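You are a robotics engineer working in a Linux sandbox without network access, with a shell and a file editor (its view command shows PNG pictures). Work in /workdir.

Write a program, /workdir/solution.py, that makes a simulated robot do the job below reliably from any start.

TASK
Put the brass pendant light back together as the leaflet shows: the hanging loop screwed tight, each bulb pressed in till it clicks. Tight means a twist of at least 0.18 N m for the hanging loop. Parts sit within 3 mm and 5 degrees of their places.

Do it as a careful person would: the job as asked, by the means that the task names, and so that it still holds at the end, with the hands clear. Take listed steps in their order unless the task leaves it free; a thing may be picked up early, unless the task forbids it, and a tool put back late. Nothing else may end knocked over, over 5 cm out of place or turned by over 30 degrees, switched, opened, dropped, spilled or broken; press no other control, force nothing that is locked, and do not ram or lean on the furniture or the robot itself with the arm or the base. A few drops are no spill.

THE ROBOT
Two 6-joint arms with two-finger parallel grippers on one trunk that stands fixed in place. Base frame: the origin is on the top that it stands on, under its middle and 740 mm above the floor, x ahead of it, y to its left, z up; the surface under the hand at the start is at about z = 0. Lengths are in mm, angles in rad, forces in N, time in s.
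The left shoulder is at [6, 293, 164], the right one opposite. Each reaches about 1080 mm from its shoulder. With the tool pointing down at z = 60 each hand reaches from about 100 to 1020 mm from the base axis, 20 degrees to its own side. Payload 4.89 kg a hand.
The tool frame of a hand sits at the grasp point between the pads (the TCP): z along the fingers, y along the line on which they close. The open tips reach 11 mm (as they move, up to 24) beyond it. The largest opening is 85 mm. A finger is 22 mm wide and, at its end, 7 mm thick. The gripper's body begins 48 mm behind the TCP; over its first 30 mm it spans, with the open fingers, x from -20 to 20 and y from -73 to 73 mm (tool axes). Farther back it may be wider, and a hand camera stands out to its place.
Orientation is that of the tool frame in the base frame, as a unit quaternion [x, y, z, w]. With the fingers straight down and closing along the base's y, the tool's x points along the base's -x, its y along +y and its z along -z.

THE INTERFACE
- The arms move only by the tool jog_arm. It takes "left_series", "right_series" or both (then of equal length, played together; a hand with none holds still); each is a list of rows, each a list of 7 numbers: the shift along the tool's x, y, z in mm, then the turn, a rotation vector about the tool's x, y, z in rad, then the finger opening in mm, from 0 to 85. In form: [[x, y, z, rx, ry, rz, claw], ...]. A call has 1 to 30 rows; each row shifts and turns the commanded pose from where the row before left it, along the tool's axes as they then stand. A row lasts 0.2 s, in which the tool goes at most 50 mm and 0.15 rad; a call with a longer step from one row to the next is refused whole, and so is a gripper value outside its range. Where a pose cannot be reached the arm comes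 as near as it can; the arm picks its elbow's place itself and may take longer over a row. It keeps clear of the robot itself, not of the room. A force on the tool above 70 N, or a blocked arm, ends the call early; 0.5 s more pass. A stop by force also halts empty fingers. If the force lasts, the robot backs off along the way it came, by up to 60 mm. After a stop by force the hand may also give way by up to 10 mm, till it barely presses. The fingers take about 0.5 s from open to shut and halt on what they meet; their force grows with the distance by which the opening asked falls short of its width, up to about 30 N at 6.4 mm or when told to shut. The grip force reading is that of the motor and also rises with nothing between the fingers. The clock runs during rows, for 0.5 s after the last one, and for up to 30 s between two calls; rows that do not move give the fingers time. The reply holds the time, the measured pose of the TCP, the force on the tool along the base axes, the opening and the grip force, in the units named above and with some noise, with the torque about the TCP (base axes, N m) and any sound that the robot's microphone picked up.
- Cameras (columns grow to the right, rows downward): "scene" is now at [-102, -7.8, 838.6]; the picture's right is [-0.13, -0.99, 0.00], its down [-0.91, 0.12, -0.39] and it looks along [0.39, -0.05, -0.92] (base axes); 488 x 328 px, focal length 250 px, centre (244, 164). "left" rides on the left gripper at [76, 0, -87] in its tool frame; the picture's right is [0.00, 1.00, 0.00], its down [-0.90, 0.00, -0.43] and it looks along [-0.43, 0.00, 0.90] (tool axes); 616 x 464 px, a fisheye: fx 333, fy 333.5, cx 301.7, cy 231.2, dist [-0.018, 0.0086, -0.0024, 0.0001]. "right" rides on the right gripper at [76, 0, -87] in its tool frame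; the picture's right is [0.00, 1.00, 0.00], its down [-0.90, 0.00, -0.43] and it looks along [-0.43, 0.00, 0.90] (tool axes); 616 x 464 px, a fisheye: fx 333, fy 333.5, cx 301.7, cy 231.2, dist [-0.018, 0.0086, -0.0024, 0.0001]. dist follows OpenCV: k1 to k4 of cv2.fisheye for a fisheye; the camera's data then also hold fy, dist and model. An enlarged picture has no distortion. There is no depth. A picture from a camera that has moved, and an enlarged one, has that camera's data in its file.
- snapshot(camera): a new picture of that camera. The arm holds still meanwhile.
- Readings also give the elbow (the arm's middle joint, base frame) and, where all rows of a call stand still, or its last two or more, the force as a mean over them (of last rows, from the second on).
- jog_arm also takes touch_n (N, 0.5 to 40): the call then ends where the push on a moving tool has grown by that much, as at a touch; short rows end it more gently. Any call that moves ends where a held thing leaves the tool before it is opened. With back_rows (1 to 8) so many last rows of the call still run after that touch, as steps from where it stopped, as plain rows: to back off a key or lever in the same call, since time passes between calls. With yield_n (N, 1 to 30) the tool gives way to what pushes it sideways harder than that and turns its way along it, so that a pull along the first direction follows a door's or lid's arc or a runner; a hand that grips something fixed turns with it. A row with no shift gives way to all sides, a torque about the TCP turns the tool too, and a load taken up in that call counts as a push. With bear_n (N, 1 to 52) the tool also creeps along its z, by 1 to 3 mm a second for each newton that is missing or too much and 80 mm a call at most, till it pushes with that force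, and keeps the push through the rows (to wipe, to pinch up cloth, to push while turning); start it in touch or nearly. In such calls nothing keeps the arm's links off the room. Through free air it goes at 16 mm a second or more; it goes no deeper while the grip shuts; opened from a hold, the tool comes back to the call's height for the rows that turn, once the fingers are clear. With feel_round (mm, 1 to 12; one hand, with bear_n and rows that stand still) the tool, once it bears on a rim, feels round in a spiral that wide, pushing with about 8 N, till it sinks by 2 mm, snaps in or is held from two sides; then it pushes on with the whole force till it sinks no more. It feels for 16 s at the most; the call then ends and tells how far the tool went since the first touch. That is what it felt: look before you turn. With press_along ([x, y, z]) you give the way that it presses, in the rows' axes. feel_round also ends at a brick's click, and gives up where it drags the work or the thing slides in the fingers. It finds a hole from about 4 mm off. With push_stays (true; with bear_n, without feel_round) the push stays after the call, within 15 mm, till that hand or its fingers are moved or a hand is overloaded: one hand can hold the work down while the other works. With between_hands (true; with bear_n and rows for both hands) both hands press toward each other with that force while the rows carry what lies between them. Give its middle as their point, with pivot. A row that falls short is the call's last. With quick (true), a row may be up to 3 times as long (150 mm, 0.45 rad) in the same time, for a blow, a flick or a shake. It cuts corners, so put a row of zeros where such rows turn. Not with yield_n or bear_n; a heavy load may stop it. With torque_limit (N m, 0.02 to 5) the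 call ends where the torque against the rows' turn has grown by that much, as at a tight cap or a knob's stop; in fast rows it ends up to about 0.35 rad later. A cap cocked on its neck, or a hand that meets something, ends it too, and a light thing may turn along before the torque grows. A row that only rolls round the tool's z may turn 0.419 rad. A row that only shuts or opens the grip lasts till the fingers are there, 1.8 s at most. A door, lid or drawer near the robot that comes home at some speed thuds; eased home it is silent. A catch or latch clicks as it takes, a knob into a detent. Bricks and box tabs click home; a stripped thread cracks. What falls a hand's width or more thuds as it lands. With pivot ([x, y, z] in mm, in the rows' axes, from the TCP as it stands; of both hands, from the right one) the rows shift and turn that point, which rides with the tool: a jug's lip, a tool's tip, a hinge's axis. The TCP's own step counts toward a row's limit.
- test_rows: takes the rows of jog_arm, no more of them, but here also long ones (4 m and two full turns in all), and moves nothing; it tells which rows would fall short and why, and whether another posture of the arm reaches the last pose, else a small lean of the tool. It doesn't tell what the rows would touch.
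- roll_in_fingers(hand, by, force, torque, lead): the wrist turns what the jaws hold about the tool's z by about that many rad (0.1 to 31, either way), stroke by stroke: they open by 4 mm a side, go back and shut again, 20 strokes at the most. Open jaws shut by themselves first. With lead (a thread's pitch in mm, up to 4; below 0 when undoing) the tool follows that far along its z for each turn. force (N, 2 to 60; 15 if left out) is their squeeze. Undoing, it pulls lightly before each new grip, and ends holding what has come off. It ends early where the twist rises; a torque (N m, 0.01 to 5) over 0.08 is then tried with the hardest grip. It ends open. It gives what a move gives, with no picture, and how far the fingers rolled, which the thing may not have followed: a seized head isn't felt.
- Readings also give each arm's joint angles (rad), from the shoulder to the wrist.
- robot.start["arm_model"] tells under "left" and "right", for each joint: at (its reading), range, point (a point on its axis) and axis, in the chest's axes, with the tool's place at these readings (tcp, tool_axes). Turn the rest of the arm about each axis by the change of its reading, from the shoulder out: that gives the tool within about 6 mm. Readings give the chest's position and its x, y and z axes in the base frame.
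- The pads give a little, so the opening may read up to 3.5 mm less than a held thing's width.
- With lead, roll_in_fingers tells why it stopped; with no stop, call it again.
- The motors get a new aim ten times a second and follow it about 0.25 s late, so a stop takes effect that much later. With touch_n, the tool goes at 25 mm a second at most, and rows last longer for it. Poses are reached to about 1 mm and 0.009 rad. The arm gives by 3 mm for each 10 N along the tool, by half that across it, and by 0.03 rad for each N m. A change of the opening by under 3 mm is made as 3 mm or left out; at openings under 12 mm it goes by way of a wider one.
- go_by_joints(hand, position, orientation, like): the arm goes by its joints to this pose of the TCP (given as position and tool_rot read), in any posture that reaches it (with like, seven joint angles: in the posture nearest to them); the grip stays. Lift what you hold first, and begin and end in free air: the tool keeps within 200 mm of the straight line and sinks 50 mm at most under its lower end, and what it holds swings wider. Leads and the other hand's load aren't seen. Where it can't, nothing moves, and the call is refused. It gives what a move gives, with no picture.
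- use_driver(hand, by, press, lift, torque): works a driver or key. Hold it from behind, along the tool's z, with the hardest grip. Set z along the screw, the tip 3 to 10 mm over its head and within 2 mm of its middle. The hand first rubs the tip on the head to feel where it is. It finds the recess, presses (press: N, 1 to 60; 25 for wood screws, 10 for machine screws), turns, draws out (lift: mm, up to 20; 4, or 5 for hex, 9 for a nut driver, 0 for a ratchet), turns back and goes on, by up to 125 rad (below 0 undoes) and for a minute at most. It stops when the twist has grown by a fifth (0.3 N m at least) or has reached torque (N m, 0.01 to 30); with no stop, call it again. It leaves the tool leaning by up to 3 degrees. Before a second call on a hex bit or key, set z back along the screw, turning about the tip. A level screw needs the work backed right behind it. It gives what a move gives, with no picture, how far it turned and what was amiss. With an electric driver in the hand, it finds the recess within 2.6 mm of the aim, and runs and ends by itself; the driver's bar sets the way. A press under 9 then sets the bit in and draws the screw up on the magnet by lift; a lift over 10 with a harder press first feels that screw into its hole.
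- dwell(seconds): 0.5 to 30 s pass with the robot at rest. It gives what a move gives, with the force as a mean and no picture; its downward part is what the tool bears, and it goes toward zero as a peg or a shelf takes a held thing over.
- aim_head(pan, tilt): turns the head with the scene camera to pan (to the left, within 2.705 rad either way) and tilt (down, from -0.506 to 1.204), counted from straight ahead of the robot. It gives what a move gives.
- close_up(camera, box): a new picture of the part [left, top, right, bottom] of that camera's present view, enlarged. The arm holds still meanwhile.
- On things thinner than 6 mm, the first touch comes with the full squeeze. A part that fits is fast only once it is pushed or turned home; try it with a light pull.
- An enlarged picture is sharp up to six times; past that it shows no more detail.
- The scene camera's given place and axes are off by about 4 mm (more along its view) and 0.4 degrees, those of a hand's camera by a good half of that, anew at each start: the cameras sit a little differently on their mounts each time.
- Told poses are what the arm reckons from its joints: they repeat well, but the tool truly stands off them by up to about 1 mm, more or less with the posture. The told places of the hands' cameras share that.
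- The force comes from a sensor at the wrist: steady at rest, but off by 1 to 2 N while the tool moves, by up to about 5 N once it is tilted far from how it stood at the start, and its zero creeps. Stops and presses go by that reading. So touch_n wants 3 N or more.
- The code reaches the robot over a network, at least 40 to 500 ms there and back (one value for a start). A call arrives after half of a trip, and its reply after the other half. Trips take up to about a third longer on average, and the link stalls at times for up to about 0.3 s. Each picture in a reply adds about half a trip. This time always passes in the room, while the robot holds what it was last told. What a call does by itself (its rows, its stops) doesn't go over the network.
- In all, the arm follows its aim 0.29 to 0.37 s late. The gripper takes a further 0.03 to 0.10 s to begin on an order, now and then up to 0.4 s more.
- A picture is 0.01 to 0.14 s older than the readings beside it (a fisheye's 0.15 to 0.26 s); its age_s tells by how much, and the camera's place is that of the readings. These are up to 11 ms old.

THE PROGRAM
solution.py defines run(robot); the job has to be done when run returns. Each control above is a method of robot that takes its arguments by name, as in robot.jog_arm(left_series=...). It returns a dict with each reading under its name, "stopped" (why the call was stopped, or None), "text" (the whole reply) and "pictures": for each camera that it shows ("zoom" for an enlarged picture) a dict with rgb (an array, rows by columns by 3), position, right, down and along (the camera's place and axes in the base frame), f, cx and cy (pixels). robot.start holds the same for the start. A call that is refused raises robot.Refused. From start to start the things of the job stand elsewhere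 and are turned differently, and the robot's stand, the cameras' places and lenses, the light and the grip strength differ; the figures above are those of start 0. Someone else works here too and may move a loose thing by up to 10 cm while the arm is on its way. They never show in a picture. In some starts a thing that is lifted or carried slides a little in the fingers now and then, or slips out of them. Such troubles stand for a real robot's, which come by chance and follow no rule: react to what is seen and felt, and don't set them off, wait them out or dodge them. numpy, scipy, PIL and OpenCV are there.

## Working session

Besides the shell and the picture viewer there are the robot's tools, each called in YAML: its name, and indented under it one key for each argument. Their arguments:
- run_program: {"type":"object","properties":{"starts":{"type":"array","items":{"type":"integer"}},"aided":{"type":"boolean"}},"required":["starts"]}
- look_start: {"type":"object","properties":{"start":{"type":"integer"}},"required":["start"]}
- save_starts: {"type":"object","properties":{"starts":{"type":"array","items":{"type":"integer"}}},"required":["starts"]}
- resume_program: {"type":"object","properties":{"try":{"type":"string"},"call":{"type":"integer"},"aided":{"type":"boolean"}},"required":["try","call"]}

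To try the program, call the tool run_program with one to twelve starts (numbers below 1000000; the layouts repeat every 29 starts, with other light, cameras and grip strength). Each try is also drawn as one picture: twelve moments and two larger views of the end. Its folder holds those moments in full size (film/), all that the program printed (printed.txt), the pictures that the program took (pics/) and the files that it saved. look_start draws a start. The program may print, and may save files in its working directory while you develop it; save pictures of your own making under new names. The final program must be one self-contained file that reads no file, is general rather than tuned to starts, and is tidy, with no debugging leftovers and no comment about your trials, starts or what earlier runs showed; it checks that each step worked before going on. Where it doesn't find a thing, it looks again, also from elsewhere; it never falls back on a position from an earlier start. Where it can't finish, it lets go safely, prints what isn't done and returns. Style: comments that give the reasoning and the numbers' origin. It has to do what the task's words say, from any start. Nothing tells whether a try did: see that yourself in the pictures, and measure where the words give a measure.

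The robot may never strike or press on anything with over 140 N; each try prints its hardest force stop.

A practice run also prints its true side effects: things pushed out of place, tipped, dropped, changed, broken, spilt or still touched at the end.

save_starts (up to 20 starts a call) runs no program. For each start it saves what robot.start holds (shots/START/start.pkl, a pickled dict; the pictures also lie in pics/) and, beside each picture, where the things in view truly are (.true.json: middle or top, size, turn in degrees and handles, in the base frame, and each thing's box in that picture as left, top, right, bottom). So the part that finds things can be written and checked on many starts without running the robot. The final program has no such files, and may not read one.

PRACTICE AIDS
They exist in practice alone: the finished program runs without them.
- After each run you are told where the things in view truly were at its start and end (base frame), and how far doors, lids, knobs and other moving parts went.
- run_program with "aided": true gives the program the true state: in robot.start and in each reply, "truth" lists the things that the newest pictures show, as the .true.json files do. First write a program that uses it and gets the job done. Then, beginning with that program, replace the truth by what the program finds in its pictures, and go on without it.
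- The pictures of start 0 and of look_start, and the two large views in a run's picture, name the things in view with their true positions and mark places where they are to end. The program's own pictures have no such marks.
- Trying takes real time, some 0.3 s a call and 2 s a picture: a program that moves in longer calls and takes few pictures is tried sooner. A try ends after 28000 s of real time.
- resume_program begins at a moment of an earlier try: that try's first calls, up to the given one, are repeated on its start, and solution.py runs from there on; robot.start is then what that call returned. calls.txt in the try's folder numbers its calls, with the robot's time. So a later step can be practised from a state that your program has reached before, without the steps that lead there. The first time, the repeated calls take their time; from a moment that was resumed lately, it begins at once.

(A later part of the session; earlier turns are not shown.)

```bash
cd /workdir; cat src/h_plan*
```

```text
# ----------------------------------------------------------------------------------------------
# Plans: how to take a part, and how to bring it onto its peg or to a better place on the table
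# ----------------------------------------------------------------------------------------------

PAD_HALF = 11.0
TIGHT_GAP, GOOD_GAP = 1.5, 9.0
FAIR_MERIT = 8.0              # merits add up the gaps of a plan, less its costs; the best reach 23
STROKE = 45.0                 # a push by this much gives an open finger room all round
SLIDE = 10.0                  # a carried part is given this much more room, as it may slide in the fingers
LIFT = TRAVEL_HEIGHT + SLIDE
HOVER, RELEASE = 25.0, 12.0   # a part waits so high over its peg; the fingers open by so much to let go
THREAD_START = 0.08           # the turn that starts the loop's thread; small enough for a hand that leans far
YAWS = np.arange(24) * np.pi / 12
PARKED = {hand: (vec(400, 500 * side, 410), tool_axes(0, -0.35)) for hand, side in SIDE.items()}


def lean_of(held):
    """The lean of the tool at which a part, given in the tool's axes, stands upright."""
    return np.arctan2(-held.axis[0], -held.axis[2])


def upright_pose(held, foot, yaw):
    """The tool's pose that holds a part upright with the middle of its lower end at `foot`."""
    axes = tool_axes(yaw, lean_of(held))
    axes = turn(np.cross(axes @ held.axis, UP)) @ axes
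    return foot - axes @ held.origin, axes


def carried(held, position, axes):
    """A part given in the tool's axes, with the tool at this pose."""
    return Part(held.kind, position + axes @ held.origin, axes @ held.axis)


def awkward(joints):
    """A small cost, in mm of gap, for a wrist that is wound up or bent far."""
    return 0.3 * joints[..., 5] ** 2 + 1.5 * (joints[..., 4] - np.pi / 2) ** 2


class Way:
    """A way between a pose and free air: a first leg (often none), then straight up.

    gap: the least room that the arm has on it; corners: the shifts from the pose
    """

    def __init__(self, room, position, axes, opening, load=None, rise=None, legs=None):
        self.gap = -99.0
        rise = rise or max(TRAVEL_HEIGHT + 25 - position[2], 60)
        if legs is None:
            legs = [0 * UP, -45 * axes[:, 2]] + [reach * out + 3 * UP for reach in (25, 55) for out in CIRCLE[::2]]
        for leg in legs:
            corners = [leg, leg * (1, 1, 0) + rise * UP]
            shifts = np.vstack([np.linspace(0 * UP, leg, int(norm(leg) / 7) + 1)[:-1],
                                leg + np.outer(np.linspace(0, 1, 11) ** 1.4, corners[1] - leg)])
            joints = solve_joints(room.hand, position + shifts, axes)
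            if not abs(np.diff(joints, axis=0)).max() < 0.4:
                continue
            gaps = room.clearance(joints, opening)
            if load is not None:
                # The part may touch its neighbour where it lies; then it shall come no nearer.
                points = position + shifts[:, None] + load[:, :3] @ axes.T
                own = (room.to_things(points.reshape(-1, 3)).reshape(points.shape[:2]) - load[:, 3]).min(1)
                gaps = np.minimum(gaps, own + max(5 - own[0], 0))
            if gaps.min() > self.gap + 1.5 or self.gap < TIGHT_GAP <= gaps.min():
                self.gap, self.corners, self.joints = gaps.min(), corners, joints[-1]
            if self.gap > min(gaps[0] - 1, 4):
                break


class Grasp:
    """The tool's pose to take a part by a point; `held` is the part in the tool's axes.

    width: how wide the part is there; inset: how far the fingertips are to reach past the point
    """

    def __init__(self, part, point, width, inset, axes):
        self.part, self.width, self.axes = part, width, axes
        # The point lies `aside` from the pad's lower long edge and `inset` from its end;
        # nearer to that corner where the corner would else come within 1 mm of the table.
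        sine, cosine = abs(axes[2, 0]), -axes[2, 2]
        room, aside = point[2] - 1 - abs(axes[2, 1]) * (width / 2 + 11), PAD_HALF
        if aside * sine + inset * cosine > room:
            aside = np.clip(room / max(2 * sine, 1e-6), 5, PAD_HALF)
            inset = max((room - aside * sine) / cosine, 2.5)
        self.position = point - axes @ vec(np.sign(axes[2, 0]) * (aside - PAD_HALF), 0, fingertip(width) - inset)
        self.held = Part(part.kind, (part.origin - self.position) @ axes, part.axis @ axes)
        self.across = axes_about(part.axis)[:, 1] @ axes  # where the loop's ring lies, in the tool's axes

    def follow(self, before):
        """Moves along with its part, which was measured anew and lay as `before` till then."""
        has_yaw = not self.part.standing or self.part.kind is LOOP
        spin = turn(has_yaw * (self.part.yaw - before.yaw) * UP)
        self.position, self.axes = self.part.middle + spin @ (self.position - before.middle), spin @ self.axes

    def find_ways(self, room, room_with_part):
        """Finds the opening and the ways in and out. Returns the least gap on them."""
        self.hand, self.gap = room.hand, -99.0
        joints = solve_joints(room.hand, self.position, self.axes)
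        # The fingers open 7 mm wide of the part on either side, or 3 mm where there is little room.
        wide, narrow = (room.clearance(joints, self.width + extra)[0] for extra in (14, 6))
        self.opening = self.width + (14 if wide > min(narrow - 1, 5) else 6)
        self.way_in = Way(room_with_part, self.position, self.axes, self.opening)
        if self.way_in.gap >= TIGHT_GAP:
            self.way_out = Way(room, self.position, self.axes, self.width, self.held.balls(), rise=LIFT)
            self.gap = min(self.way_in.gap, self.way_out.gap)
        return self.gap


TILTS = np.radians(np.arange(-60, 61, 15))


def round_grasps(part, grip, width, tilt):
    """Lists of grasps across the part's axis; all in one list hold it alike."""
    point, inset = part.origin + grip * part.axis, part.kind.inset
    if part.standing and part.kind is LOOP:  # only from straight above, with the pads either side of its ring
        yaws = part.yaw + vec(-1, 1) * np.pi / 2
        return [] if tilt else [[Grasp(part, point, width, inset, tool_axes(yaw)) for yaw in yaws]]
    if part.standing:
        return [[Grasp(part, point, width, inset, tool_axes(yaw, tilt)) for yaw in YAWS]]
    families = [[Grasp(part, point, width, inset, turn(roll * part.axis) @ tool_axes(yaw, tilt))
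                 for roll in (0, -0.15, 0.15, -0.3, 0.3)] for yaw in part.yaw + vec(0, np.pi)]
    # Pads that lie along the loop would meet its ring, which is wider than its nut.
    return [grasps for grasps in families if part.kind is not LOOP or abs(lean_of(grasps[0].held)) > 1.05]


def fitting_grasps(part):
    """Pairs of a cost and of grasps with which a part can go straight onto its peg."""
    kind, families = part.kind, []
    ends = [part] + ([Part(kind, part.top, -part.axis)] if kind.either_way_up and not part.standing else [])
    for end, (rank, grip), tilt in itertools.product(ends, enumerate(kind.grips), TILTS):
        for grasps in round_grasps(end, grip, kind.width_at(grip), tilt):
            lean = abs(lean_of(grasps[0].held))
            for grasp in grasps:
                grasp.part = part
            if lean < 1.95:
                # For a lying part half way is best: the hand then leans as much at the lamp as at the table.
                families.append((2 * rank + (4 * lean if part.standing else 2 * abs(lean - np.pi / 4)), grasps))
    return families


def shifting_grasps(part):
    """Pairs of a cost and of grasps that are good enough to move a part on the table, also out of a corner."""
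    kind, families = part.kind, []
    for tilt in np.radians(np.arange(-60, 61, 7.5)):
        cost = 3 * abs(tilt)
        for grip in kind.grips:
            families += [(cost, grasps) for grasps in round_grasps(part, grip, kind.width_at(grip), tilt)]
        if not part.standing:
            for grip, width in kind.end_grips:
                families += [(cost + 3, grasps) for grasps in round_grasps(part, grip, width, tilt)]
            if kind.height < 60 and kind is not LOOP:  # by both ends; the loop's low ring would slip from under a pad
                across = part.yaw + np.pi / 2
                families += [(cost + 4, [Grasp(part, part.middle, kind.height, 7, tool_axes(yaw, tilt))])
                             for yaw in (across, across + np.pi)]
        elif kind is DISH and part.axis[2] > 0 and abs(tilt) < 0.3:
            # By its wall, with one finger in the cup, where a flat pad bridges 2.4 mm of the curve.
            families += [(cost + 4, [Grasp(part, part.origin + 11 * UP + side * 27 * axes[:, 1], 5.5, 4, axes)
                                     for axes in (tool_axes(yaw, tilt) for yaw in YAWS)]) for side in (-1, 1)]
    return families


class Push:
    """The tool's pose with the shut fingertips 4 mm behind a part, and the `stroke` that sweeps it along.

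    height: that of the fingertips over the table. `bite` tells how squarely they will meet the part.
    """

    def __init__(self, part, stroke, axes, height):
        self.part, self.stroke, self.axes, self.opening = part, stroke, axes, 0.0
        balls = hand_balls(0)[hand_balls(0)[:, 2] > -15]
        points = balls[:, :3] @ axes.T
        aim = part.origin + part.kind.grips[-1] * part.axis - fingertip(0) * axes[:, 2]
        aim[2] = height - (points[:, 2] - balls[:, 3]).min()
        places = aim - np.outer(np.arange(80, -1, -2), unit(stroke))
        gaps = (part.distance((places[:, None] + points).reshape(-1, 3)).reshape(len(places), -1) - balls[:, 3]).min(1)
        self.position, self.bite = places[max(np.argmax(gaps < 4) - 1, 0)], -gaps.min()


class Placing:
    """The tool's yaw at a peg, with the way along which the open hand leaves again."""

    def __init__(self, peg, yaw, gap, way_off):
        self.peg, self.yaw, self.gap, self.way_off = peg, yaw, gap, way_off


def entry_height(kind):
    """The height at which a part's lower end begins to pass over what is on its peg."""
    return BULB.seat + BULB.height if kind is SHADE else ROD_TOP if kind.count == 1 else SOCKET_TOP


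class Scene:
    """What is known of the table, and the plans that follow from it."""

    def __init__(self, table, lamp, leaflet, rack):
        self.table, self.lamp, self.leaflet, self.rack = table, lamp, leaflet, rack
        self.loose, self.fitted = [], {}  # parts on the table; (kind, peg) -> part on the lamp
        self.failed = []                  # (hand, joint angles) of grasps and placings not to try again

    def changed(self, gone=(), added=(), fitted=()):
        """A copy without some parts, with more loose ones, and with more on the lamp."""
        scene = copy.copy(self)
        scene.loose = [part for part in self.loose if part not in gone] + list(added)
        scene.fitted = {key: part for key, part in self.fitted.items() if part not in gone}
        scene.fitted.update({key: self.seated(*key) for key in fitted})
        return scene

    def forget(self, part):
        self.loose = [other for other in self.loose if other is not part]
        self.fitted = {key: other for key, other in self.fitted.items() if other is not part}

    def seated(self, kind, peg):
        return Part(kind, self.lamp.peg(peg) + kind.seat * UP)

    def open_pegs(self, kind):
        return [peg for peg in ([None] if kind.count == 1 else range(3)) if (kind, peg) not in self.fitted]

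    def missing(self, kind):
        return len(self.open_pegs(kind)) - sum(part.kind is kind for part in self.loose)

    def on_table(self, places, margin):
        return ((places[..., :2] > self.table[0] + margin) & (places[..., :2] < self.table[1] - margin)).all(-1)

    def neighbours(self, part, reach):
        """The other loose parts that come so close to this one's middle, the nearest first."""
        away = {other: other.distance(part.middle[None])[0] for other in self.loose if other is not part}
        return sorted((other for other in away if away[other] < reach), key=away.get)

    def near_lamp(self, part):
        return min(norm((part.middle - self.lamp.peg(peg))[:2]) for peg in (None, 0, 1, 2)) < 100

    def in_the_way(self, kind, peg):
        """The loose parts that stand too close to where a part is to come down."""
        points = self.seated(kind, peg).wires()[::3].reshape(-1, 3)
        return [part for part in self.loose if part.distance(points).min() < 5]

    def note_failure(self, hand, position, axes):
        self.failed.append((hand, solve_joints(hand, position, axes)[0]))

    @contextlib.contextmanager
    def attempt(self, hand, position, axes):
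        """Notes the tool's pose as failed if the enclosed steps run into trouble."""
        try:
            yield
        except Trouble:
            self.note_failure(hand, position, axes)
            raise

    def has_failed(self, hand, joints):
        """For rows of joint angles: whether an attempt has failed with the arm so, whatever the hand's roll."""
        before = np.reshape([other[:5] for side, other in self.failed if side == hand], (-1, 1, 5))
        return (abs(before - np.atleast_2d(joints)[:, :5]).max(2) < 0.1).any(0)

    def room(self, hand, other_joints=None):
        """The obstacles for one hand; the other one is parked unless its joint angles are given."""
        if other_joints is None:
            other_joints = solve_joints(OTHER[hand], *PARKED[OTHER[hand]])[0]
        things = [self.lamp, self.leaflet, self.rack, *self.loose, *self.fitted.values()]
        return Obstacles(hand, other_joints, [thing for thing in things if thing], self.lamp.centre[1])

    def hands_for(self, place):
        return sorted(SIDE, key=lambda hand: -SIDE[hand] * (place[1] + 0.3 * self.lamp.centre[1]))

    def hands_over(self, part):
        """The hands that can look down on a loose part, the handier one first."""
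        return [hand for hand in self.hands_for(part.middle) if self.viewpoints(hand, part, 0)]

    def viewpoints(self, hand, part, yaw):
        """Poses from which the hand's camera looks down on a part, the freest sight first."""
        rest, room, options = self.changed(gone=[part]).room(hand), self.room(hand), []
        marks = part.wires().reshape(-1, 3)[::53]
        marks = marks[marks[:, 2] >= np.median(marks[:, 2])]
        for aside in (0 * UP, *(75 * CIRCLE[::4])):
            sight = np.linspace(marks, part.middle + aside + 260 * UP, 45)
            hidden = (rest.to_things(sight.reshape(-1, 3)).reshape(sight.shape[:2]) < -1).any(0).mean()
            # Leaning back a little puts what lies under the camera well inside its picture.
            poses = [(part.middle + aside + height * UP - axes @ MOUNT, axes) for height in (235, 300)
                     for axes in (tool_axes(yaw + spin * np.pi / 4, -0.2) for spin in (0, 1, -1, 2, -2, 4))]
            # The fingers must be free to open and shut there.
            gaps = np.min([room.clearance(solve_poses(hand, poses), opening) for opening in (85, 42, 0)], 0)
            options += [(hidden + norm(aside) / 500, pose) for pose, gap in zip(poses, gaps) if gap > GOOD_GAP + 3][:1]
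        return [pose for _, pose in sorted(options, key=lambda option: option[0])]

    # Taking a part and bringing it onto its peg

    def best_grasp(self, hand, part, grasps):
        """The freest of these grasps, or None."""
        room, whole = self.changed(gone=[part]).room(hand), self.room(hand)
        joints = solve_joints(hand, [g.position for g in grasps], np.array([g.axes for g in grasps]))
        gaps = room.clearance(joints, grasps[0].width + 6)
        gaps[self.has_failed(hand, joints)] = -99
        # Each failure of this hand makes the other one a better choice.
        costs = awkward(joints) + 3 * sum(side == hand for side, _ in self.failed)
        costs += [12 * abs(g.axes[2, 1]) + 40 * abs(g.held.axis[1]) * part.standing for g in grasps]
        best = None
        for i in np.argsort(np.nan_to_num(costs) - np.minimum(gaps, GOOD_GAP + 6))[:5]:
            grasp = copy.copy(grasps[i])
            if gaps[i] >= TIGHT_GAP and grasp.find_ways(room, whole) >= TIGHT_GAP:
                # The way in counts the part itself, which is 4 to 7 mm from the fingers.
                sideways = norm(grasp.way_out.corners[0]) > 0
                grasp.merit = min(gaps[i], GOOD_GAP) + min(grasp.gap, 5) - costs[i] - 2 * sideways
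                if best is None or grasp.merit > best.merit:
                    best = grasp
                if grasp.gap > 4:
                    break
        return best

    def placings(self, hand, held, width):
        """The ways to bring a held part down onto a free peg, the freest first."""
        kind, room, found = held.kind, self.room(hand), []
        travel = entry_height(kind) + HOVER - kind.seat
        for peg in self.open_pegs(kind):
            if self.in_the_way(kind, peg):
                continue
            poses = [upright_pose(held, self.seated(kind, peg).origin, yaw) for yaw in YAWS]
            joints = solve_poses(hand, poses)
            gaps = room.clearance(joints, width + 8)
            if kind is LOOP:
                turned = [upright_pose(held, self.seated(kind, peg).origin, yaw - THREAD_START) for yaw in YAWS]
                gaps = np.minimum(gaps, room.clearance(solve_poses(hand, turned), width + 8))
            gaps[self.has_failed(hand, joints)] = -99
            merits = np.minimum(gaps, GOOD_GAP + 6) - np.nan_to_num(awkward(joints))
            after = self.changed(fitted=[(kind, peg)]).room(hand)
            for i in [i for i in np.argsort(-merits) if gaps[i] >= TIGHT_GAP][:3]:
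                position, axes = poses[i]
                down = Way(room, position, axes, width, rise=travel, legs=[0 * UP])
                off = Way(after, position, axes, width + RELEASE, rise=70, legs=[-45 * axes[:, 2], 0 * UP])
                if min(down.gap, off.gap) >= TIGHT_GAP:
                    found.append((merits[i], Placing(peg, YAWS[i], gaps[i], off)))
        return [placing for _, placing in sorted(found, key=lambda pair: -pair[0])]

    def direct_grasp(self, part):
        """The best grasp that brings a part straight onto a free peg, or None. Its merit counts both ends."""
        best, families, rest = None, fitting_grasps(part), self.changed(gone=[part])
        options = [(cost + 2 * rank, hand, grasps) for rank, hand in enumerate(self.hands_over(part))
                   for cost, grasps in families]
        for cost, hand, grasps in sorted(options, key=lambda option: option[0]):
            if best and best.merit > 2 * GOOD_GAP + 2 - cost:
                break
            grasp = self.best_grasp(hand, part, grasps)
            for placing in rest.placings(hand, grasp.held, grasp.width)[:1] if grasp else ():
                grasp.merit += min(placing.gap, GOOD_GAP) - cost
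                if best is None or grasp.merit > best.merit:
                    best = grasp
        return best

    def grasp_in_place(self, part):
        """A grasp, as upright as may be, for a part that is on its peg."""
        families = sorted(fitting_grasps(part), key=lambda pair: pair[0])
        for (_, grasps), hand in itertools.product(families, self.hands_for(part.middle)):
            grasp = self.best_grasp(hand, part, grasps)
            if grasp:
                return grasp
        self.failed.clear()
        raise Trouble(f"no way was found to take hold of the {part.kind.name} again")

    # Moving a part to a better place on the table

    def free_spots(self, near):
        """Places on the table with room all round, those close to `near` first."""
        places = TABLE_GRID[::10, ::10].reshape(-1, 3)
        places = places[(places[:, 0] > 150) & self.on_table(places, 90)]
        room = self.room("left")
        space = np.min([room.to_things(places + height * UP) for height in (10, 70)]
                       + [norm(places - self.lamp.centre) - ARM_REACH - 40]
                       + [norm((places - SHOULDER[hand])[:, :2]) - 170 for hand in SIDE]
                       + [norm(places - part.middle) - 100 for part in self.loose if self.near_lamp(part)], 0)
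        order = np.argsort(norm(places - near * (1, 1, 0)) - 4 * np.minimum(space, 90))
        chosen = []
        for place in places[order][space[order] > 50]:
            if all(norm(place - other) > 70 for other in chosen):
                chosen.append(place)
        return chosen[:8]

    def layings(self, grasp, held):
        """Yields (tool position, tool axes, part) for putting down what was taken with this grasp.

        It comes to rest in its usual way if the hand can turn it so, else in the next best.
        """
        kind, hand, room = held.kind, grasp.hand, self.room(grasp.hand)
        spots, rise_before = self.free_spots(grasp.part.middle), carried(grasp.held, grasp.position, grasp.axes).rise
        for rise in kind.rests:
            if abs(held.axis[1]) < 0.1:
                leans = {round(lean_of(held) + side * (UPRIGHT - rise), 2) for side in (1, -1)}
                tilted = [axes for axes in (tool_axes(0, lean) for lean in leans) if axes[2, 2] < -0.4]
            else:
                tilted = [grasp.axes] if abs(rise - rise_before) < 0.1 else []
            for turn_rank, place, axes in itertools.product(range(12), spots, tilted):
                every = np.array([turn(yaw * UP) @ axes for yaw in YAWS[::2]])
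                parts = [kind.resting(place, rise, carried(held, place, turned).yaw) for turned in every]
                positions = np.array([part.origin - turned @ held.origin for part, turned in zip(parts, every)])
                joints = solve_joints(hand, positions, every)
                i = np.argsort(awkward(joints))[5 * turn_rank % 12]
                if not self.has_failed(hand, joints[i])[0] \
                        and Way(room, positions[i], every[i], grasp.width + RELEASE, legs=[0 * UP]).gap > GOOD_GAP:
                    yield positions[i], every[i], parts[i]

    def at_turn_of(self, kind):
        """The scene as it will be when the steps before this kind's are done."""
        earlier = LEAFLET_ORDER[:LEAFLET_ORDER.index(kind)]
        return self.changed(gone=[part for part in self.loose if part.kind in earlier],
                            fitted=[(other, peg) for other in earlier for peg in self.open_pegs(other)])

    def will_do(self, part):
        """Whether a part is out of the way of the others, and can be taken with some ease when its turn comes."""
        if any(part in self.in_the_way(DISH, peg) for peg in self.open_pegs(DISH)):
            return False
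        grasp = self.at_turn_of(part.kind).direct_grasp(part)
        return grasp is not None and grasp.gap > 3 and grasp.merit > FAIR_MERIT

    def shifting_grasp(self, part):
        """The best grasp after which a part can be put down where it will do, or None."""
        rest, grasps = self.changed(gone=[part]), []
        for hand, (cost, family) in itertools.product(self.hands_over(part), shifting_grasps(part)):
            grasp = self.best_grasp(hand, part, family)
            if grasp:
                grasp.merit -= cost
                grasps.append(grasp)
        grasps.sort(key=lambda grasp: -grasp.merit)
        for grasp in grasps[:4]:
            if rest.good_laying(grasp, grasp.held):
                return grasp
        # A part that has to be turned over needs two moves; the first only lays it on its side.
        return next((grasp for grasp in grasps for _, _, laid in itertools.islice(rest.layings(grasp, grasp.held), 1)
                     if abs(laid.rise - part.rise) > 1), None)

    def good_laying(self, grasp, held):
        return next((laying for laying in itertools.islice(self.layings(grasp, held), 12)
                     if self.changed(added=laying[2:]).will_do(laying[2])), None)

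    def open_strokes(self, part):
        """Pairs of a merit and a stroke along which a part can slide to where it has more room."""
        things, balls, strokes = self.changed(gone=[part]).room("left"), part.balls(), []

        def space(place):
            return min(things.to_things(place * (1, 1, 0) + np.outer((5, 30, 60, 100), UP)).min(), 55)

        for stroke in STROKE * CIRCLE:
            gaps = [(things.to_things(balls[:, :3] + shift) - balls[:, 3]).min()
                    for shift in np.linspace(0 * UP, stroke, 10)]
            gain = space(part.middle + stroke) - space(part.middle)
            # It may touch its neighbour where it lies; then it shall come no nearer.
            if gain > 8 and min(gaps) > min(gaps[0] - 0.5, 3) and self.on_table(part.middle + stroke, 70):
                rolling = 0 if part.standing or part.kind is LOOP else abs(np.cross(part.axis, unit(stroke))[2])
                strokes.append((gain / 4 - 4 * rolling, stroke))
        return strokes

    def best_push(self, part):
        """The best push for a part that the fingers cannot get round, or None."""
        options = []
        for (merit, stroke), quarter, tilt, height in itertools.product(
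                self.open_strokes(part), range(4), TILTS[1:-1], (2, PLATE_TOP + 2.5)):
            push = Push(part, stroke, tool_axes(np.arctan2(stroke[1], stroke[0]) + quarter * np.pi / 2, tilt), height)
            if push.bite > 6:
                options.append((merit - 2 * abs(tilt) - height / 5, push))
        ranked = []
        for hand in self.hands_over(part):
            room = self.changed(gone=[part]).room(hand)
            for merit, push in options:
                joints = solve_joints(hand, np.linspace(push.position, push.position + push.stroke, 7), push.axes)
                gap = room.clearance(joints, 0).min()
                if gap >= TIGHT_GAP and not self.has_failed(hand, joints[0])[0]:
                    ranked.append((merit + min(gap, GOOD_GAP) - awkward(joints[0]), hand, push))
        for _, hand, push in sorted(ranked, key=lambda option: -option[0])[:20]:
            push.hand, push.way_in = hand, Way(self.room(hand), push.position, push.axes, 0)
            if push.way_in.gap >= TIGHT_GAP:
                return push
        return None

    def way_out_for(self, part):
        """A grasp or a push that brings a part to a better place, or None."""
        return self.shifting_grasp(part) or self.best_push(part)

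    def clearing_move(self, part):
        """A move that gets a part out of its corner, or first takes away the neighbour that hinders that; or None."""
        move = self.way_out_for(part)
        for other in self.neighbours(part, 90):
            rest = self.changed(gone=[other])
            if not move and (rest.will_do(part) or rest.way_out_for(part)):
                move = self.way_out_for(other)
        return move

    def next_move(self, kind):
        """What to do next toward fitting this kind: a grasp or a push, and whether its part goes onto the lamp."""
        # What lies close to the lamp gets harder to reach with each part that is fitted, so it is moved early.
        for part in self.loose:
            if part.kind is not kind and not part.ready and self.near_lamp(part):
                part.ready = self.will_do(part)
                move = None if part.ready else self.clearing_move(part)
                if move:
                    return move, False
        parts = [part for part in self.loose if part.kind is kind]
        if not parts:
            raise Trouble(f"no {kind.name} was found")
        grasps = [grasp for grasp in map(self.direct_grasp, parts) if grasp]
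        if grasps:
            best = max(grasps, key=lambda grasp: grasp.merit + 5 * self.near_lamp(grasp.part))
            detour = self.shifting_grasp(best.part) if best.merit < FAIR_MERIT else None
            return (detour, False) if detour and detour.merit > best.merit else (best, True)
        # It may also take more than one neighbour to make room.
        neighbours = [other for part in parts for other in self.neighbours(part, 80) if other not in parts]
        for plan, some in ((self.clearing_move, parts), (self.way_out_for, neighbours)):
            for move in filter(None, map(plan, some)):
                return move, False
        self.failed.clear()  # what has failed once is worth another try now
        raise Trouble(f"no way was found to take the {kind.name}")
```

```bash
cd /workdir; cat src/j_job.py
```

```text
# ----------------------------------------------------------------------------------------------
# The job
# ----------------------------------------------------------------------------------------------

LIGHT_TOUCH = 5.0   # the force reading is off by 1 to 2 N while the tool moves
FIRM_TOUCH = 12.0   # enough for a peg's chamfer to guide a part that is 2 mm off
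LIGHT_PULL = 3.5    # a reading at rest is good to about 1 N
HARDEST_PUSH = 36.0  # push fits take 30 N at most, and a leaning tool reads up to 5 N wrong
EMPTY_WIDTH = 2.5   # empty fingers shut to 0; the thinnest hold, on a dish's wall, reads over 3 mm
SIDE_GIVE = 0.15    # mm that the arm gives for each newton across the tool
THREAD_LEAD = 1.5   # mm a turn, as on an M10 rod
TIGHT_TWIST = 0.32  # N m: the 0.18 that is asked for, with room for the error of the reading
ATTEMPTS = 24       # for each kind of part, counting those that only clear the way


class Job(Observer):
    """Takes the parts one by one and fits them."""

    def __init__(self, robot):
        super().__init__(robot)
        self.grasp = None  # how the part in the fingers was taken
        self.held = None   # how it lies in the tool's axes
        self.down = None   # which way was down in these axes when that was last known

    @property
    def arm(self):
        return self.arms[self.grasp.hand]

    def width_fits(self):
        """Whether the fingers are shut on something as wide as their part; the pads give a little."""
        return abs(self.arm.read("width") - self.grasp.width + 0.5) < 3

    def holds(self):
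        """Whether the part is still in the fingers, if only by a narrower stretch that has slid between them."""
        if self.width_fits():
            return True
        width = self.arm.grip(0)
        if width < EMPTY_WIDTH:
            return False
        # It has sunk till what is left between the pads is as wide as they stand apart.
        down, points = unit(-UP @ self.arm.axes * (1, 0, 1)), self.held.wires().reshape(-1, 3)
        for slide in range(60):
            x, y, z = (points + slide * down).T
            if abs(y[(abs(x) < PAD_HALF) & (z < fingertip(width))]).max(initial=0) < width / 2 - 0.5:
                break
        self.held.origin, self.grasp.width = self.held.origin + slide * down, width
        return True

    def check_hold(self):
        if not self.holds():
            raise Trouble(f"the {self.held.kind.name} slipped out of the fingers")

    def foot(self):
        """Where the lower end of the part in the fingers is."""
        return carried(self.held, *self.arm.measured).origin

    # Picking up and putting down

    def take(self, grasp):
        """Looks at a loose part from close by, and picks it up."""
        part, hand, before = grasp.part, grasp.hand, copy.copy(grasp.part)
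        with self.scene.attempt(hand, grasp.position, grasp.axes):
            self.inspect(hand, part, yaw_of(grasp.axes))
            grasp.follow(before)
            if abs(part.rise - before.rise) > 1 \
                    or grasp.find_ways(self.scene.changed(gone=[part]).room(hand), self.scene.room(hand)) < TIGHT_GAP:
                raise Trouble(f"the {part.kind.name} has to be taken in another way")
            self.reach(grasp)
            self.scene.forget(part)
            self.lift()
        self.arm.glide(self.arm.line(grasp.position + grasp.way_out.corners[-1], step=30))
        self.check_hold()

    def approach(self, move):
        """Brings the hand over the place of a grasp or a push. Returns the poses that lead down to it."""
        arm, (leg, top) = self.arms[move.hand], move.position + np.array(move.way_in.corners)
        poses = arm.line(leg, step=5, start=(top, move.axes))
        poses += arm.line(move.position, step=4, start=poses[-1])
        if not self.travel(move.hand, top, move.axes, move.opening, then=poses):
            raise Trouble(f"the hand cannot get to the {move.part.kind.name} in this way")
        return poses

    def push(self, push):
        """Sweeps a part out of its corner with the shut fingers, and looks where it has come to rest."""
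        arm, part, before = self.arms[push.hand], push.part, copy.copy(push.part)
        with self.scene.attempt(push.hand, push.position, push.axes):
            self.inspect(push.hand, part)
            if norm(part.wires() - before.wires()).max() > 2:
                return  # the plan is made anew for where it truly lies
            poses = self.approach(push)
            poses += arm.line(push.position + push.stroke, step=4, start=poses[-1])
            arm.play(poses + poses[-1:], touch_n=LIGHT_TOUCH)
            along = unit(push.stroke)
            part.origin = part.origin + along * max((arm.position - push.position) @ along - 4, 0)
            arm.back_along(poses)
            with contextlib.suppress(Trouble):
                self.inspect(push.hand, part)
            if any(norm(other.middle - before.middle) < 8 for other in self.scene.loose):
                raise Trouble(f"the {part.kind.name} did not move when it was pushed")

    def reach(self, grasp):
        """Brings the open fingers round a part, feeling for anything in their way, and shuts them.

        Returns the force reading in free air.
        """
        self.grasp, part = grasp, grasp.part
        arm, poses = self.arm, self.approach(grasp)
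        free = arm.read("contact_force")
        try:
            # Within 2 mm of the goal it is only the table that the fingertips have met.
            if arm.play(poses + poses[-1:], touch_n=LIGHT_TOUCH) and norm(arm.position - grasp.position) > 2:
                raise Trouble(f"the hand met something on its way to the {part.kind.name}")
            # A last look before the fingers shut, in case the part was moved while the hand came down.
            if part in self.scene.loose and self.is_gone(grasp.hand, part):
                raise Trouble(f"the {part.kind.name} is not between the fingers")
            arm.grip(0)
            if not self.width_fits():
                arm.grip(grasp.opening)
                self.scene.forget(part)
                raise Trouble(f"the fingers did not get hold of the {part.kind.name}")
        except Trouble:
            arm.back_along(poses)
            raise
        # The pads have drawn the part into their middle plane, as planned.
        position, axes = arm.measured
        planned = carried(grasp.held, grasp.position, grasp.axes)
        self.held, self.down = Part(part.kind, (planned.origin - position) @ axes, planned.axis @ axes), -UP @ axes
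        self.held.origin[1], self.held.axis[1] = grasp.held.origin[1], grasp.held.axis[1]
        return free

    def lift(self):
        """Takes a part off the table, gently while it could still catch on its neighbours."""
        grasp, arm = self.grasp, self.arm
        leg = arm.position + grasp.way_out.corners[0]
        poses = arm.through([leg, leg + 25 * UP], step=5)
        if arm.play(poses, touch_n=FIRM_TOUCH) and self.holds():
            arm.back_along([(grasp.position, grasp.axes)] + poses)
            self.scene.loose.append(grasp.part)
            self.let_go(grasp.way_in, grasp.opening)
            raise Trouble(f"the {grasp.part.kind.name} caught on something as it was lifted")

    def look_in_hand(self):
        """Measures how the part lies between the pads now. Returns how far it has moved."""
        hand, before, pose = self.grasp.hand, self.held, self.arm.measured
        self.check_hold()
        down = -UP @ pose[1]
        downs = unit(np.linspace(down, self.down, 1 + int(2 * norm(down - self.down))) * (1, 0, 1))
        points = carried(before, *pose).wires().reshape(-1, 3)
        picture = self.close_up(hand, [points, points + SLIDE * pose[1] @ downs[-1]]).placed(*self.mounts[hand])
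        found, share = fit_held(picture, before, self.grasp.across, self.grasp.width, downs)
        if share < CLEAR_SHARE:
            raise Trouble(f"the {before.kind.name} is not seen clearly between the fingers")
        self.held, self.down = found, down
        return max(norm(found.origin - before.origin), norm(found.middle - before.middle))

    def let_go(self, way, opening):
        """Opens the fingers and leaves along this way."""
        arm = self.arm
        # Any push is taken off first, or the hand would dip as it opens.
        arm.play(arm.line(arm.measured[0]))
        arm.grip(opening)
        self.held = None
        poses = arm.through(arm.position + np.array(way.corners), step=20)
        arm.glide(poses + poses[-1:] * 2)

    def put_down(self):
        """Sets the part in the fingers down on the table, if possible where it is easy to fit from."""
        grasp, arm, opening = self.grasp, self.arm, self.grasp.width + RELEASE
        if abs(self.held.axis[1]) + abs(self.held.origin[1]) < 0.1:
            with contextlib.suppress(Trouble):
                self.look_in_hand()
        self.check_hold()
        laying = self.scene.good_laying(grasp, self.held) or next(self.scene.layings(grasp, self.held), None)
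        if laying is None:
            raise Trouble(f"no place was found to put the {self.held.kind.name} down")
        position, axes, laid = laying
        poses = arm.line(position + 20 * UP, step=5, start=(position + LIFT * UP, axes))
        poses += arm.line(position - 8 * UP, step=2, start=poses[-1])
        with self.scene.attempt(grasp.hand, position, axes):
            if not self.travel(grasp.hand, position + LIFT * UP, axes, held=self.held, then=poses):
                raise Trouble(f"the hand cannot get to where the {laid.kind.name} is to be put down")
            # A part that has slid in the fingers meets the table up to 20 mm early.
            if arm.play(poses, touch_n=LIGHT_TOUCH) and arm.position[2] > position[2] + 20 and self.holds():
                arm.back_along(poses)
                raise Trouble(f"something is in the way where the {laid.kind.name} is to be put down")
        self.check_hold()
        self.scene.loose.append(laid)
        self.let_go(Way(self.room(grasp.hand), position, axes, opening), opening)

    # Fitting

    def has_room(self, seat, yaw):
        """Whether the arm is still free at the seat. A swing in the fingers by 3 degrees moves the wrist by 13 mm."""
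        joints = solve_joints(self.grasp.hand, *upright_pose(self.held, seat, yaw))
        return self.scene.room(self.grasp.hand).clearance(joints, self.grasp.width)[0] > 0

    def line_up(self):
        """Holds the part upright over a free peg. Returns the placing."""
        hand, arm, kind, placing = self.grasp.hand, self.arm, self.held.kind, None
        for _ in range(8):
            options = self.scene.placings(hand, self.held, self.grasp.width)
            if not options:
                break
            # After a slide in the fingers the hand stays where it is, if that still has room.
            placing = next((p for p in options if placing and (p.peg, p.yaw) == (placing.peg, placing.yaw)), options[0])
            hover, seated = self.peg(hand, placing.peg) + np.outer((entry_height(kind) + HOVER, kind.seat), UP)
            above, below = (upright_pose(self.held, foot, placing.yaw) for foot in (hover, seated))
            if not self.travel(hand, *above, held=self.held, then=arm.line(below[0], step=5, start=above)):
                self.scene.note_failure(hand, *below)
            elif self.look_in_hand() < 3 and self.has_room(seated, placing.yaw):
                above = upright_pose(self.held, hover, placing.yaw)
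                arm.glide(arm.line(*above) + [above] * 2)
                # What the arm still lacks of the pose is made up for, at the part's lower end.
                if norm((hover - self.foot())[:2]) > 0.5:
                    arm.play(arm.line(arm.position + (hover - self.foot()) * (1, 1, 0)) * 2)
                return placing
        raise Trouble(f"no way was found to bring the {kind.name} over its place")

    def lower(self, seat, free):
        """Lowers the part till its lower end meets its seat. Where it meets the peg instead, it feels for the hole.

        free: the force reading with the part in free air
        """
        arm, kind = self.arm, self.held.kind
        for _ in range(6):
            left = self.foot()[2] - seat[2]
            poses = arm.through([arm.position - max(left - 5, 0) * UP], step=4)
            poses += arm.line(arm.position - (left + 6) * UP, step=2, start=poses[-1])
            stopped = arm.play(poses, touch_n=FIRM_TOUCH)
            if stopped and self.foot()[2] > seat[2] + 2.5:
                with contextlib.suppress(Trouble):
                    self.look_in_hand()  # it may have slid since it was last seen
            self.check_hold()
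            miss = seat - self.foot()
            if not stopped or miss[2] > -2.5:
                return
            if kind is not SHADE and self.foot()[2] < entry_height(kind) - 4:
                # On the peg it only binds, so the hand gives way to the push from the side.
                arm.play(arm.line(arm.position + SIDE_GIVE * (arm.read("contact_force") - free) * (1, 1, 0)) * 2)
            elif norm(miss[:2]) > 3 or norm((arm.axes @ self.held.axis)[:2]) > 0.06:
                if not self.has_room(seat, yaw_of(arm.axes)):
                    break
                above = upright_pose(self.held, seat + (10 - miss[2]) * UP, yaw_of(arm.axes))
                poses = arm.line(arm.position + 10 * UP, step=4)
                poses += arm.line(*above, step=4, start=poses[-1])
                arm.play(poses + poses[-1:], touch_n=FIRM_TOUCH)
            else:
                arm.play(arm.stay(3), bear_n=10, feel_round=5, press_along=(-UP @ arm.axes).tolist())
        raise Trouble(f"the {kind.name} does not go down onto its seat")

    def holds_fast(self, free):
        """Tries the part with a light pull, up to 5 N more at each step. One that is not fast ends 6 mm higher."""
        arm, start = self.arm, self.arm.position
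        for height in (1.5, 3, 4.5, 6):
            arm.play([(start + height * UP, arm.axes)] * 4)
            if arm.read("contact_force")[2] < free[2] - LIGHT_PULL:
                return True
        return False

    def catch_thread(self, free):
        """Presses the loop on the rod with a small turn, which starts its thread if it is within 2 mm of the middle."""
        arm, first, axes, spin = self.arm, self.arm.position, self.arm.axes, turn(-THREAD_START * UP)
        for aside in (None, *(3 * CIRCLE[::4])):
            if aside is not None:
                arm.play(arm.line(first + aside + 6 * UP, axes) * 3)
                arm.play(arm.line(first + aside - 6 * UP, step=2), touch_n=FIRM_TOUCH)
            arm.play([(self.foot() + spin @ (arm.position - self.foot()) - 1.5 * UP, spin @ axes)] * 4)
            if self.holds_fast(free):
                return
            self.check_hold()
        raise Trouble("the hanging loop does not catch on the rod's thread")

    def press_in(self, free):
        """Presses a bulb down, a little harder each time. Returns whether it is fast."""
        arm, start = self.arm, self.arm.position
        for _ in range(12):
            if arm.has_clicked() or arm.read("contact_force")[2] > HARDEST_PUSH \
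                    or arm.play(arm.line(arm.position - 1.5 * UP) * 3):
                break
        if arm.has_clicked():
            return True
        # A bulb that went in earlier does not click again.
        arm.play(arm.line(start, step=3))
        if self.holds_fast(free):
            return True
        arm.play(arm.line(start, step=2), touch_n=LIGHT_TOUCH)
        return False

    def set_home(self, peg, free):
        """Brings the part in the fingers straight down to its seat. Returns it, ready if it was felt to be home."""
        hand, arm, kind = self.grasp.hand, self.arm, self.held.kind
        part, arm.sounds = Part(kind, self.peg(hand, peg) + kind.seat * UP), []
        above = arm.position + max(entry_height(kind) + HOVER - self.foot()[2], 0) * UP
        try:
            with self.scene.attempt(hand, arm.position + part.origin - self.foot(), arm.axes):
                self.lower(part.origin, free)
                if kind is LOOP:
                    self.catch_thread(free)
            part.ready = self.press_in(free) if kind is BULB else kind is not LOOP
        except Trouble:
            # It is taken off again. But one that has slipped out here, or is stuck, stays and gets looked at.
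            if self.holds() and not arm.play(arm.line(above, step=4), touch_n=2 * FIRM_TOUCH):
                raise
        part.axis = unit(UP + 1e-4 * np.cross(arm.axes @ self.grasp.across, UP))
        self.scene.fitted[kind, peg] = part
        return part

    def check_seat(self, part, felt_twice):
        """Looks whether a part that was let go on its peg has stayed home. If in doubt, it is not ready.

        A picture tells its height to about 3 mm, so what the fingers have felt twice counts for more.
        """
        # The loop is tried with the fingers next, and a bulb that is fast needs no more proof.
        if part.kind is LOOP or part.kind is BULB and part.ready:
            return
        felt_home, part.ready = part.ready, False
        found = self.find_on_peg(self.grasp.hand, part, FAINT_SHARE)
        if found and max(found.top[2] - part.top[2], norm((found.top - part.top)[:2])) > (8 if felt_twice else 4):
            part.origin, part.axis = found.origin, found.axis
        else:
            part.ready = felt_home and bool(found or felt_twice)

    def fit(self):
        """Brings the part in the fingers onto a peg, lets go of it there, and sees that it stays."""
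        placing = self.line_up()
        part = self.set_home(placing.peg, self.arm.read("contact_force"))
        self.let_go(placing.way_off, self.grasp.width + RELEASE)
        self.check_seat(part, felt_twice=False)

    def press_home(self, kind, peg):
        """Takes hold again of a part that may not be home on its peg, and presses it down."""
        grasp = self.scene.grasp_in_place(self.scene.fitted[kind, peg])
        self.park(OTHER[grasp.hand])
        with self.scene.attempt(grasp.hand, grasp.position, grasp.axes):
            free = self.reach(grasp)
        self.scene.forget(grasp.part)
        part = self.set_home(peg, free)
        self.let_go(grasp.way_in, grasp.opening)
        self.check_seat(part, felt_twice=True)

    def screw_down(self, arm, loop):
        """Rolls the loop in the fingers till it is tight, and reckons its height from the turns: 4.7 bring it down."""
        rolled = 0.0
        for _ in range(4):
            reply = arm.call("roll_in_fingers", hand=arm.hand, by=16, force=25, torque=TIGHT_TWIST, lead=THREAD_LEAD)
            arm.position, arm.axes = arm.measured
            rolled += float(re.search(r"fingers rolled: (-?[\d.]+)", reply["text"])[1])
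            if "torque asked for" in (reply["stopped"] or ""):
                loop.origin[2] = max(loop.origin[2] - THREAD_LEAD * rolled / (2 * np.pi), LOOP_TIGHT)
                return
        raise Trouble("the hanging loop does not get tight")

    def tighten(self):
        """Takes the hanging loop from above and screws it down till the twist says that it is tight."""
        loop, width = self.scene.fitted[LOOP, None], LOOP.width_at(8)
        place = loop.origin + (3 + fingertip(width)) * UP  # the fingertips stay 3 mm above the nut's lower face
        options = [(hand, tool_axes(loop.yaw + side * np.pi / 2)) for hand in SIDE for side in (-1, 1)]
        costs = [awkward(solve_joints(hand, place, axes))[0] for hand, axes in options]
        for hand, axes in (options[i] for i in np.argsort(costs)):
            self.park(OTHER[hand])
            arm, above = self.arms[hand], self.peg(hand, None) + (place[2] + 65) * UP
            poses = arm.line(above - 65 * UP, step=5, start=(above, axes))
            if self.travel(hand, above, axes, 50, then=poses):
                break
        else:
            raise Trouble("neither hand gets over the hanging loop")
        try:
            if arm.play(poses, touch_n=LIGHT_TOUCH):
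                raise Trouble("the hand met something on its way to the hanging loop")
            if arm.grip(0) < width - 4:
                self.scene.forget(loop)
                raise Trouble("the hanging loop is not on the rod")
            self.screw_down(arm, loop)
        finally:
            arm.grip(50)
            arm.glide(arm.line(above, step=20) + [(above, arm.axes)] * 2)
        # A twist that rose more than a turn early may be a jam. Then a picture has to show the nut down.
        if loop.origin[2] > LOOP_TIGHT + THREAD_LEAD:
            found = self.find_on_peg(hand, loop, CLEAR_SHARE, LOOP.bodies[:1])
            if found is None or found.origin[2] > LOOP_TIGHT + 3:
                raise Trouble("the hanging loop jams above the collar")
        loop.ready = True

    # The whole

    def recover(self, kind):
        """After trouble: sets down what is still held, and finds what has gone astray."""
        if self.held and self.holds():
            self.put_down()
        self.held = None
        if any(map(self.scene.missing, LEAFLET_ORDER)):
            self.survey()
        # A part that slipped out over a peg may have dropped onto it; the fingers will tell for sure.
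        # They alone are asked about the loop, as brass on brass shows poorly.
        for peg in self.scene.open_pegs(kind):
            part, hand = self.scene.seated(kind, peg), self.scene.hands_for(self.scene.lamp.peg(peg))[0]
            if self.scene.missing(kind):
                found = part if kind is LOOP else self.find_on_peg(hand, part, CLEAR_SHARE - 0.05)
                if found:
                    self.scene.fitted[kind, peg] = found

    def step(self, kind):
        """Does the next thing toward having all parts of this kind home."""
        for (other, peg), part in self.scene.fitted.items():
            if not part.ready:
                return self.tighten() if other is LOOP else self.press_home(other, peg)
        move, onto_lamp = self.scene.next_move(kind)
        if isinstance(move, Push):
            return self.push(move)
        self.take(move)
        return self.fit() if onto_lamp else self.put_down()

    def lacking(self, kind):
        """How many parts of this kind are not home yet."""
        fitted = self.scene.fitted.values() if self.scene else ()
        return kind.count - sum(part.kind is kind and part.ready for part in fitted)

    def work(self):
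        self.survey()
        self.measure_pegs()
        for kind in LEAFLET_ORDER:
            troubled, told = False, set()
            for _ in range(ATTEMPTS):
                try:
                    if troubled:
                        self.recover(kind)
                    self.step(kind)
                    troubled, self.scene.failed = False, []
                except Trouble as trouble:
                    if str(trouble) not in told:
                        print(f"Trying again: {trouble}.")
                    troubled, told = True, told | {str(trouble)}
                if not self.lacking(kind):
                    break
            else:
                raise Trouble(f"the {kind.name} could not be fitted")

    def withdraw(self):
        """Sets down anything that is still held, at worst on whatever is right below, and clears the hands away."""
        with contextlib.suppress(Trouble):
            if self.held and self.holds():
                self.put_down()
        with contextlib.suppress(Trouble):
            if self.held and self.holds():
                arm, opening = self.arm, self.grasp.opening
                arm.play(arm.line(arm.position - (self.foot()[2] + 20) * UP, step=5), touch_n=LIGHT_TOUCH)
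                self.let_go(Way(self.room(arm.hand), *arm.measured, opening), opening)
        for hand in SIDE:
            with contextlib.suppress(Trouble):
                self.park(hand)


def run(robot):
    job = Job(robot)
    try:
        job.work()
    except Trouble as trouble:
        print(f"Stopped: {trouble}.")
    job.withdraw()
    left = [f"{kind.name} ({job.lacking(kind)})" for kind in LEAFLET_ORDER if job.lacking(kind)]
    print(f"Not done: {', '.join(left)}." if left else "The pendant light is together again.")
```

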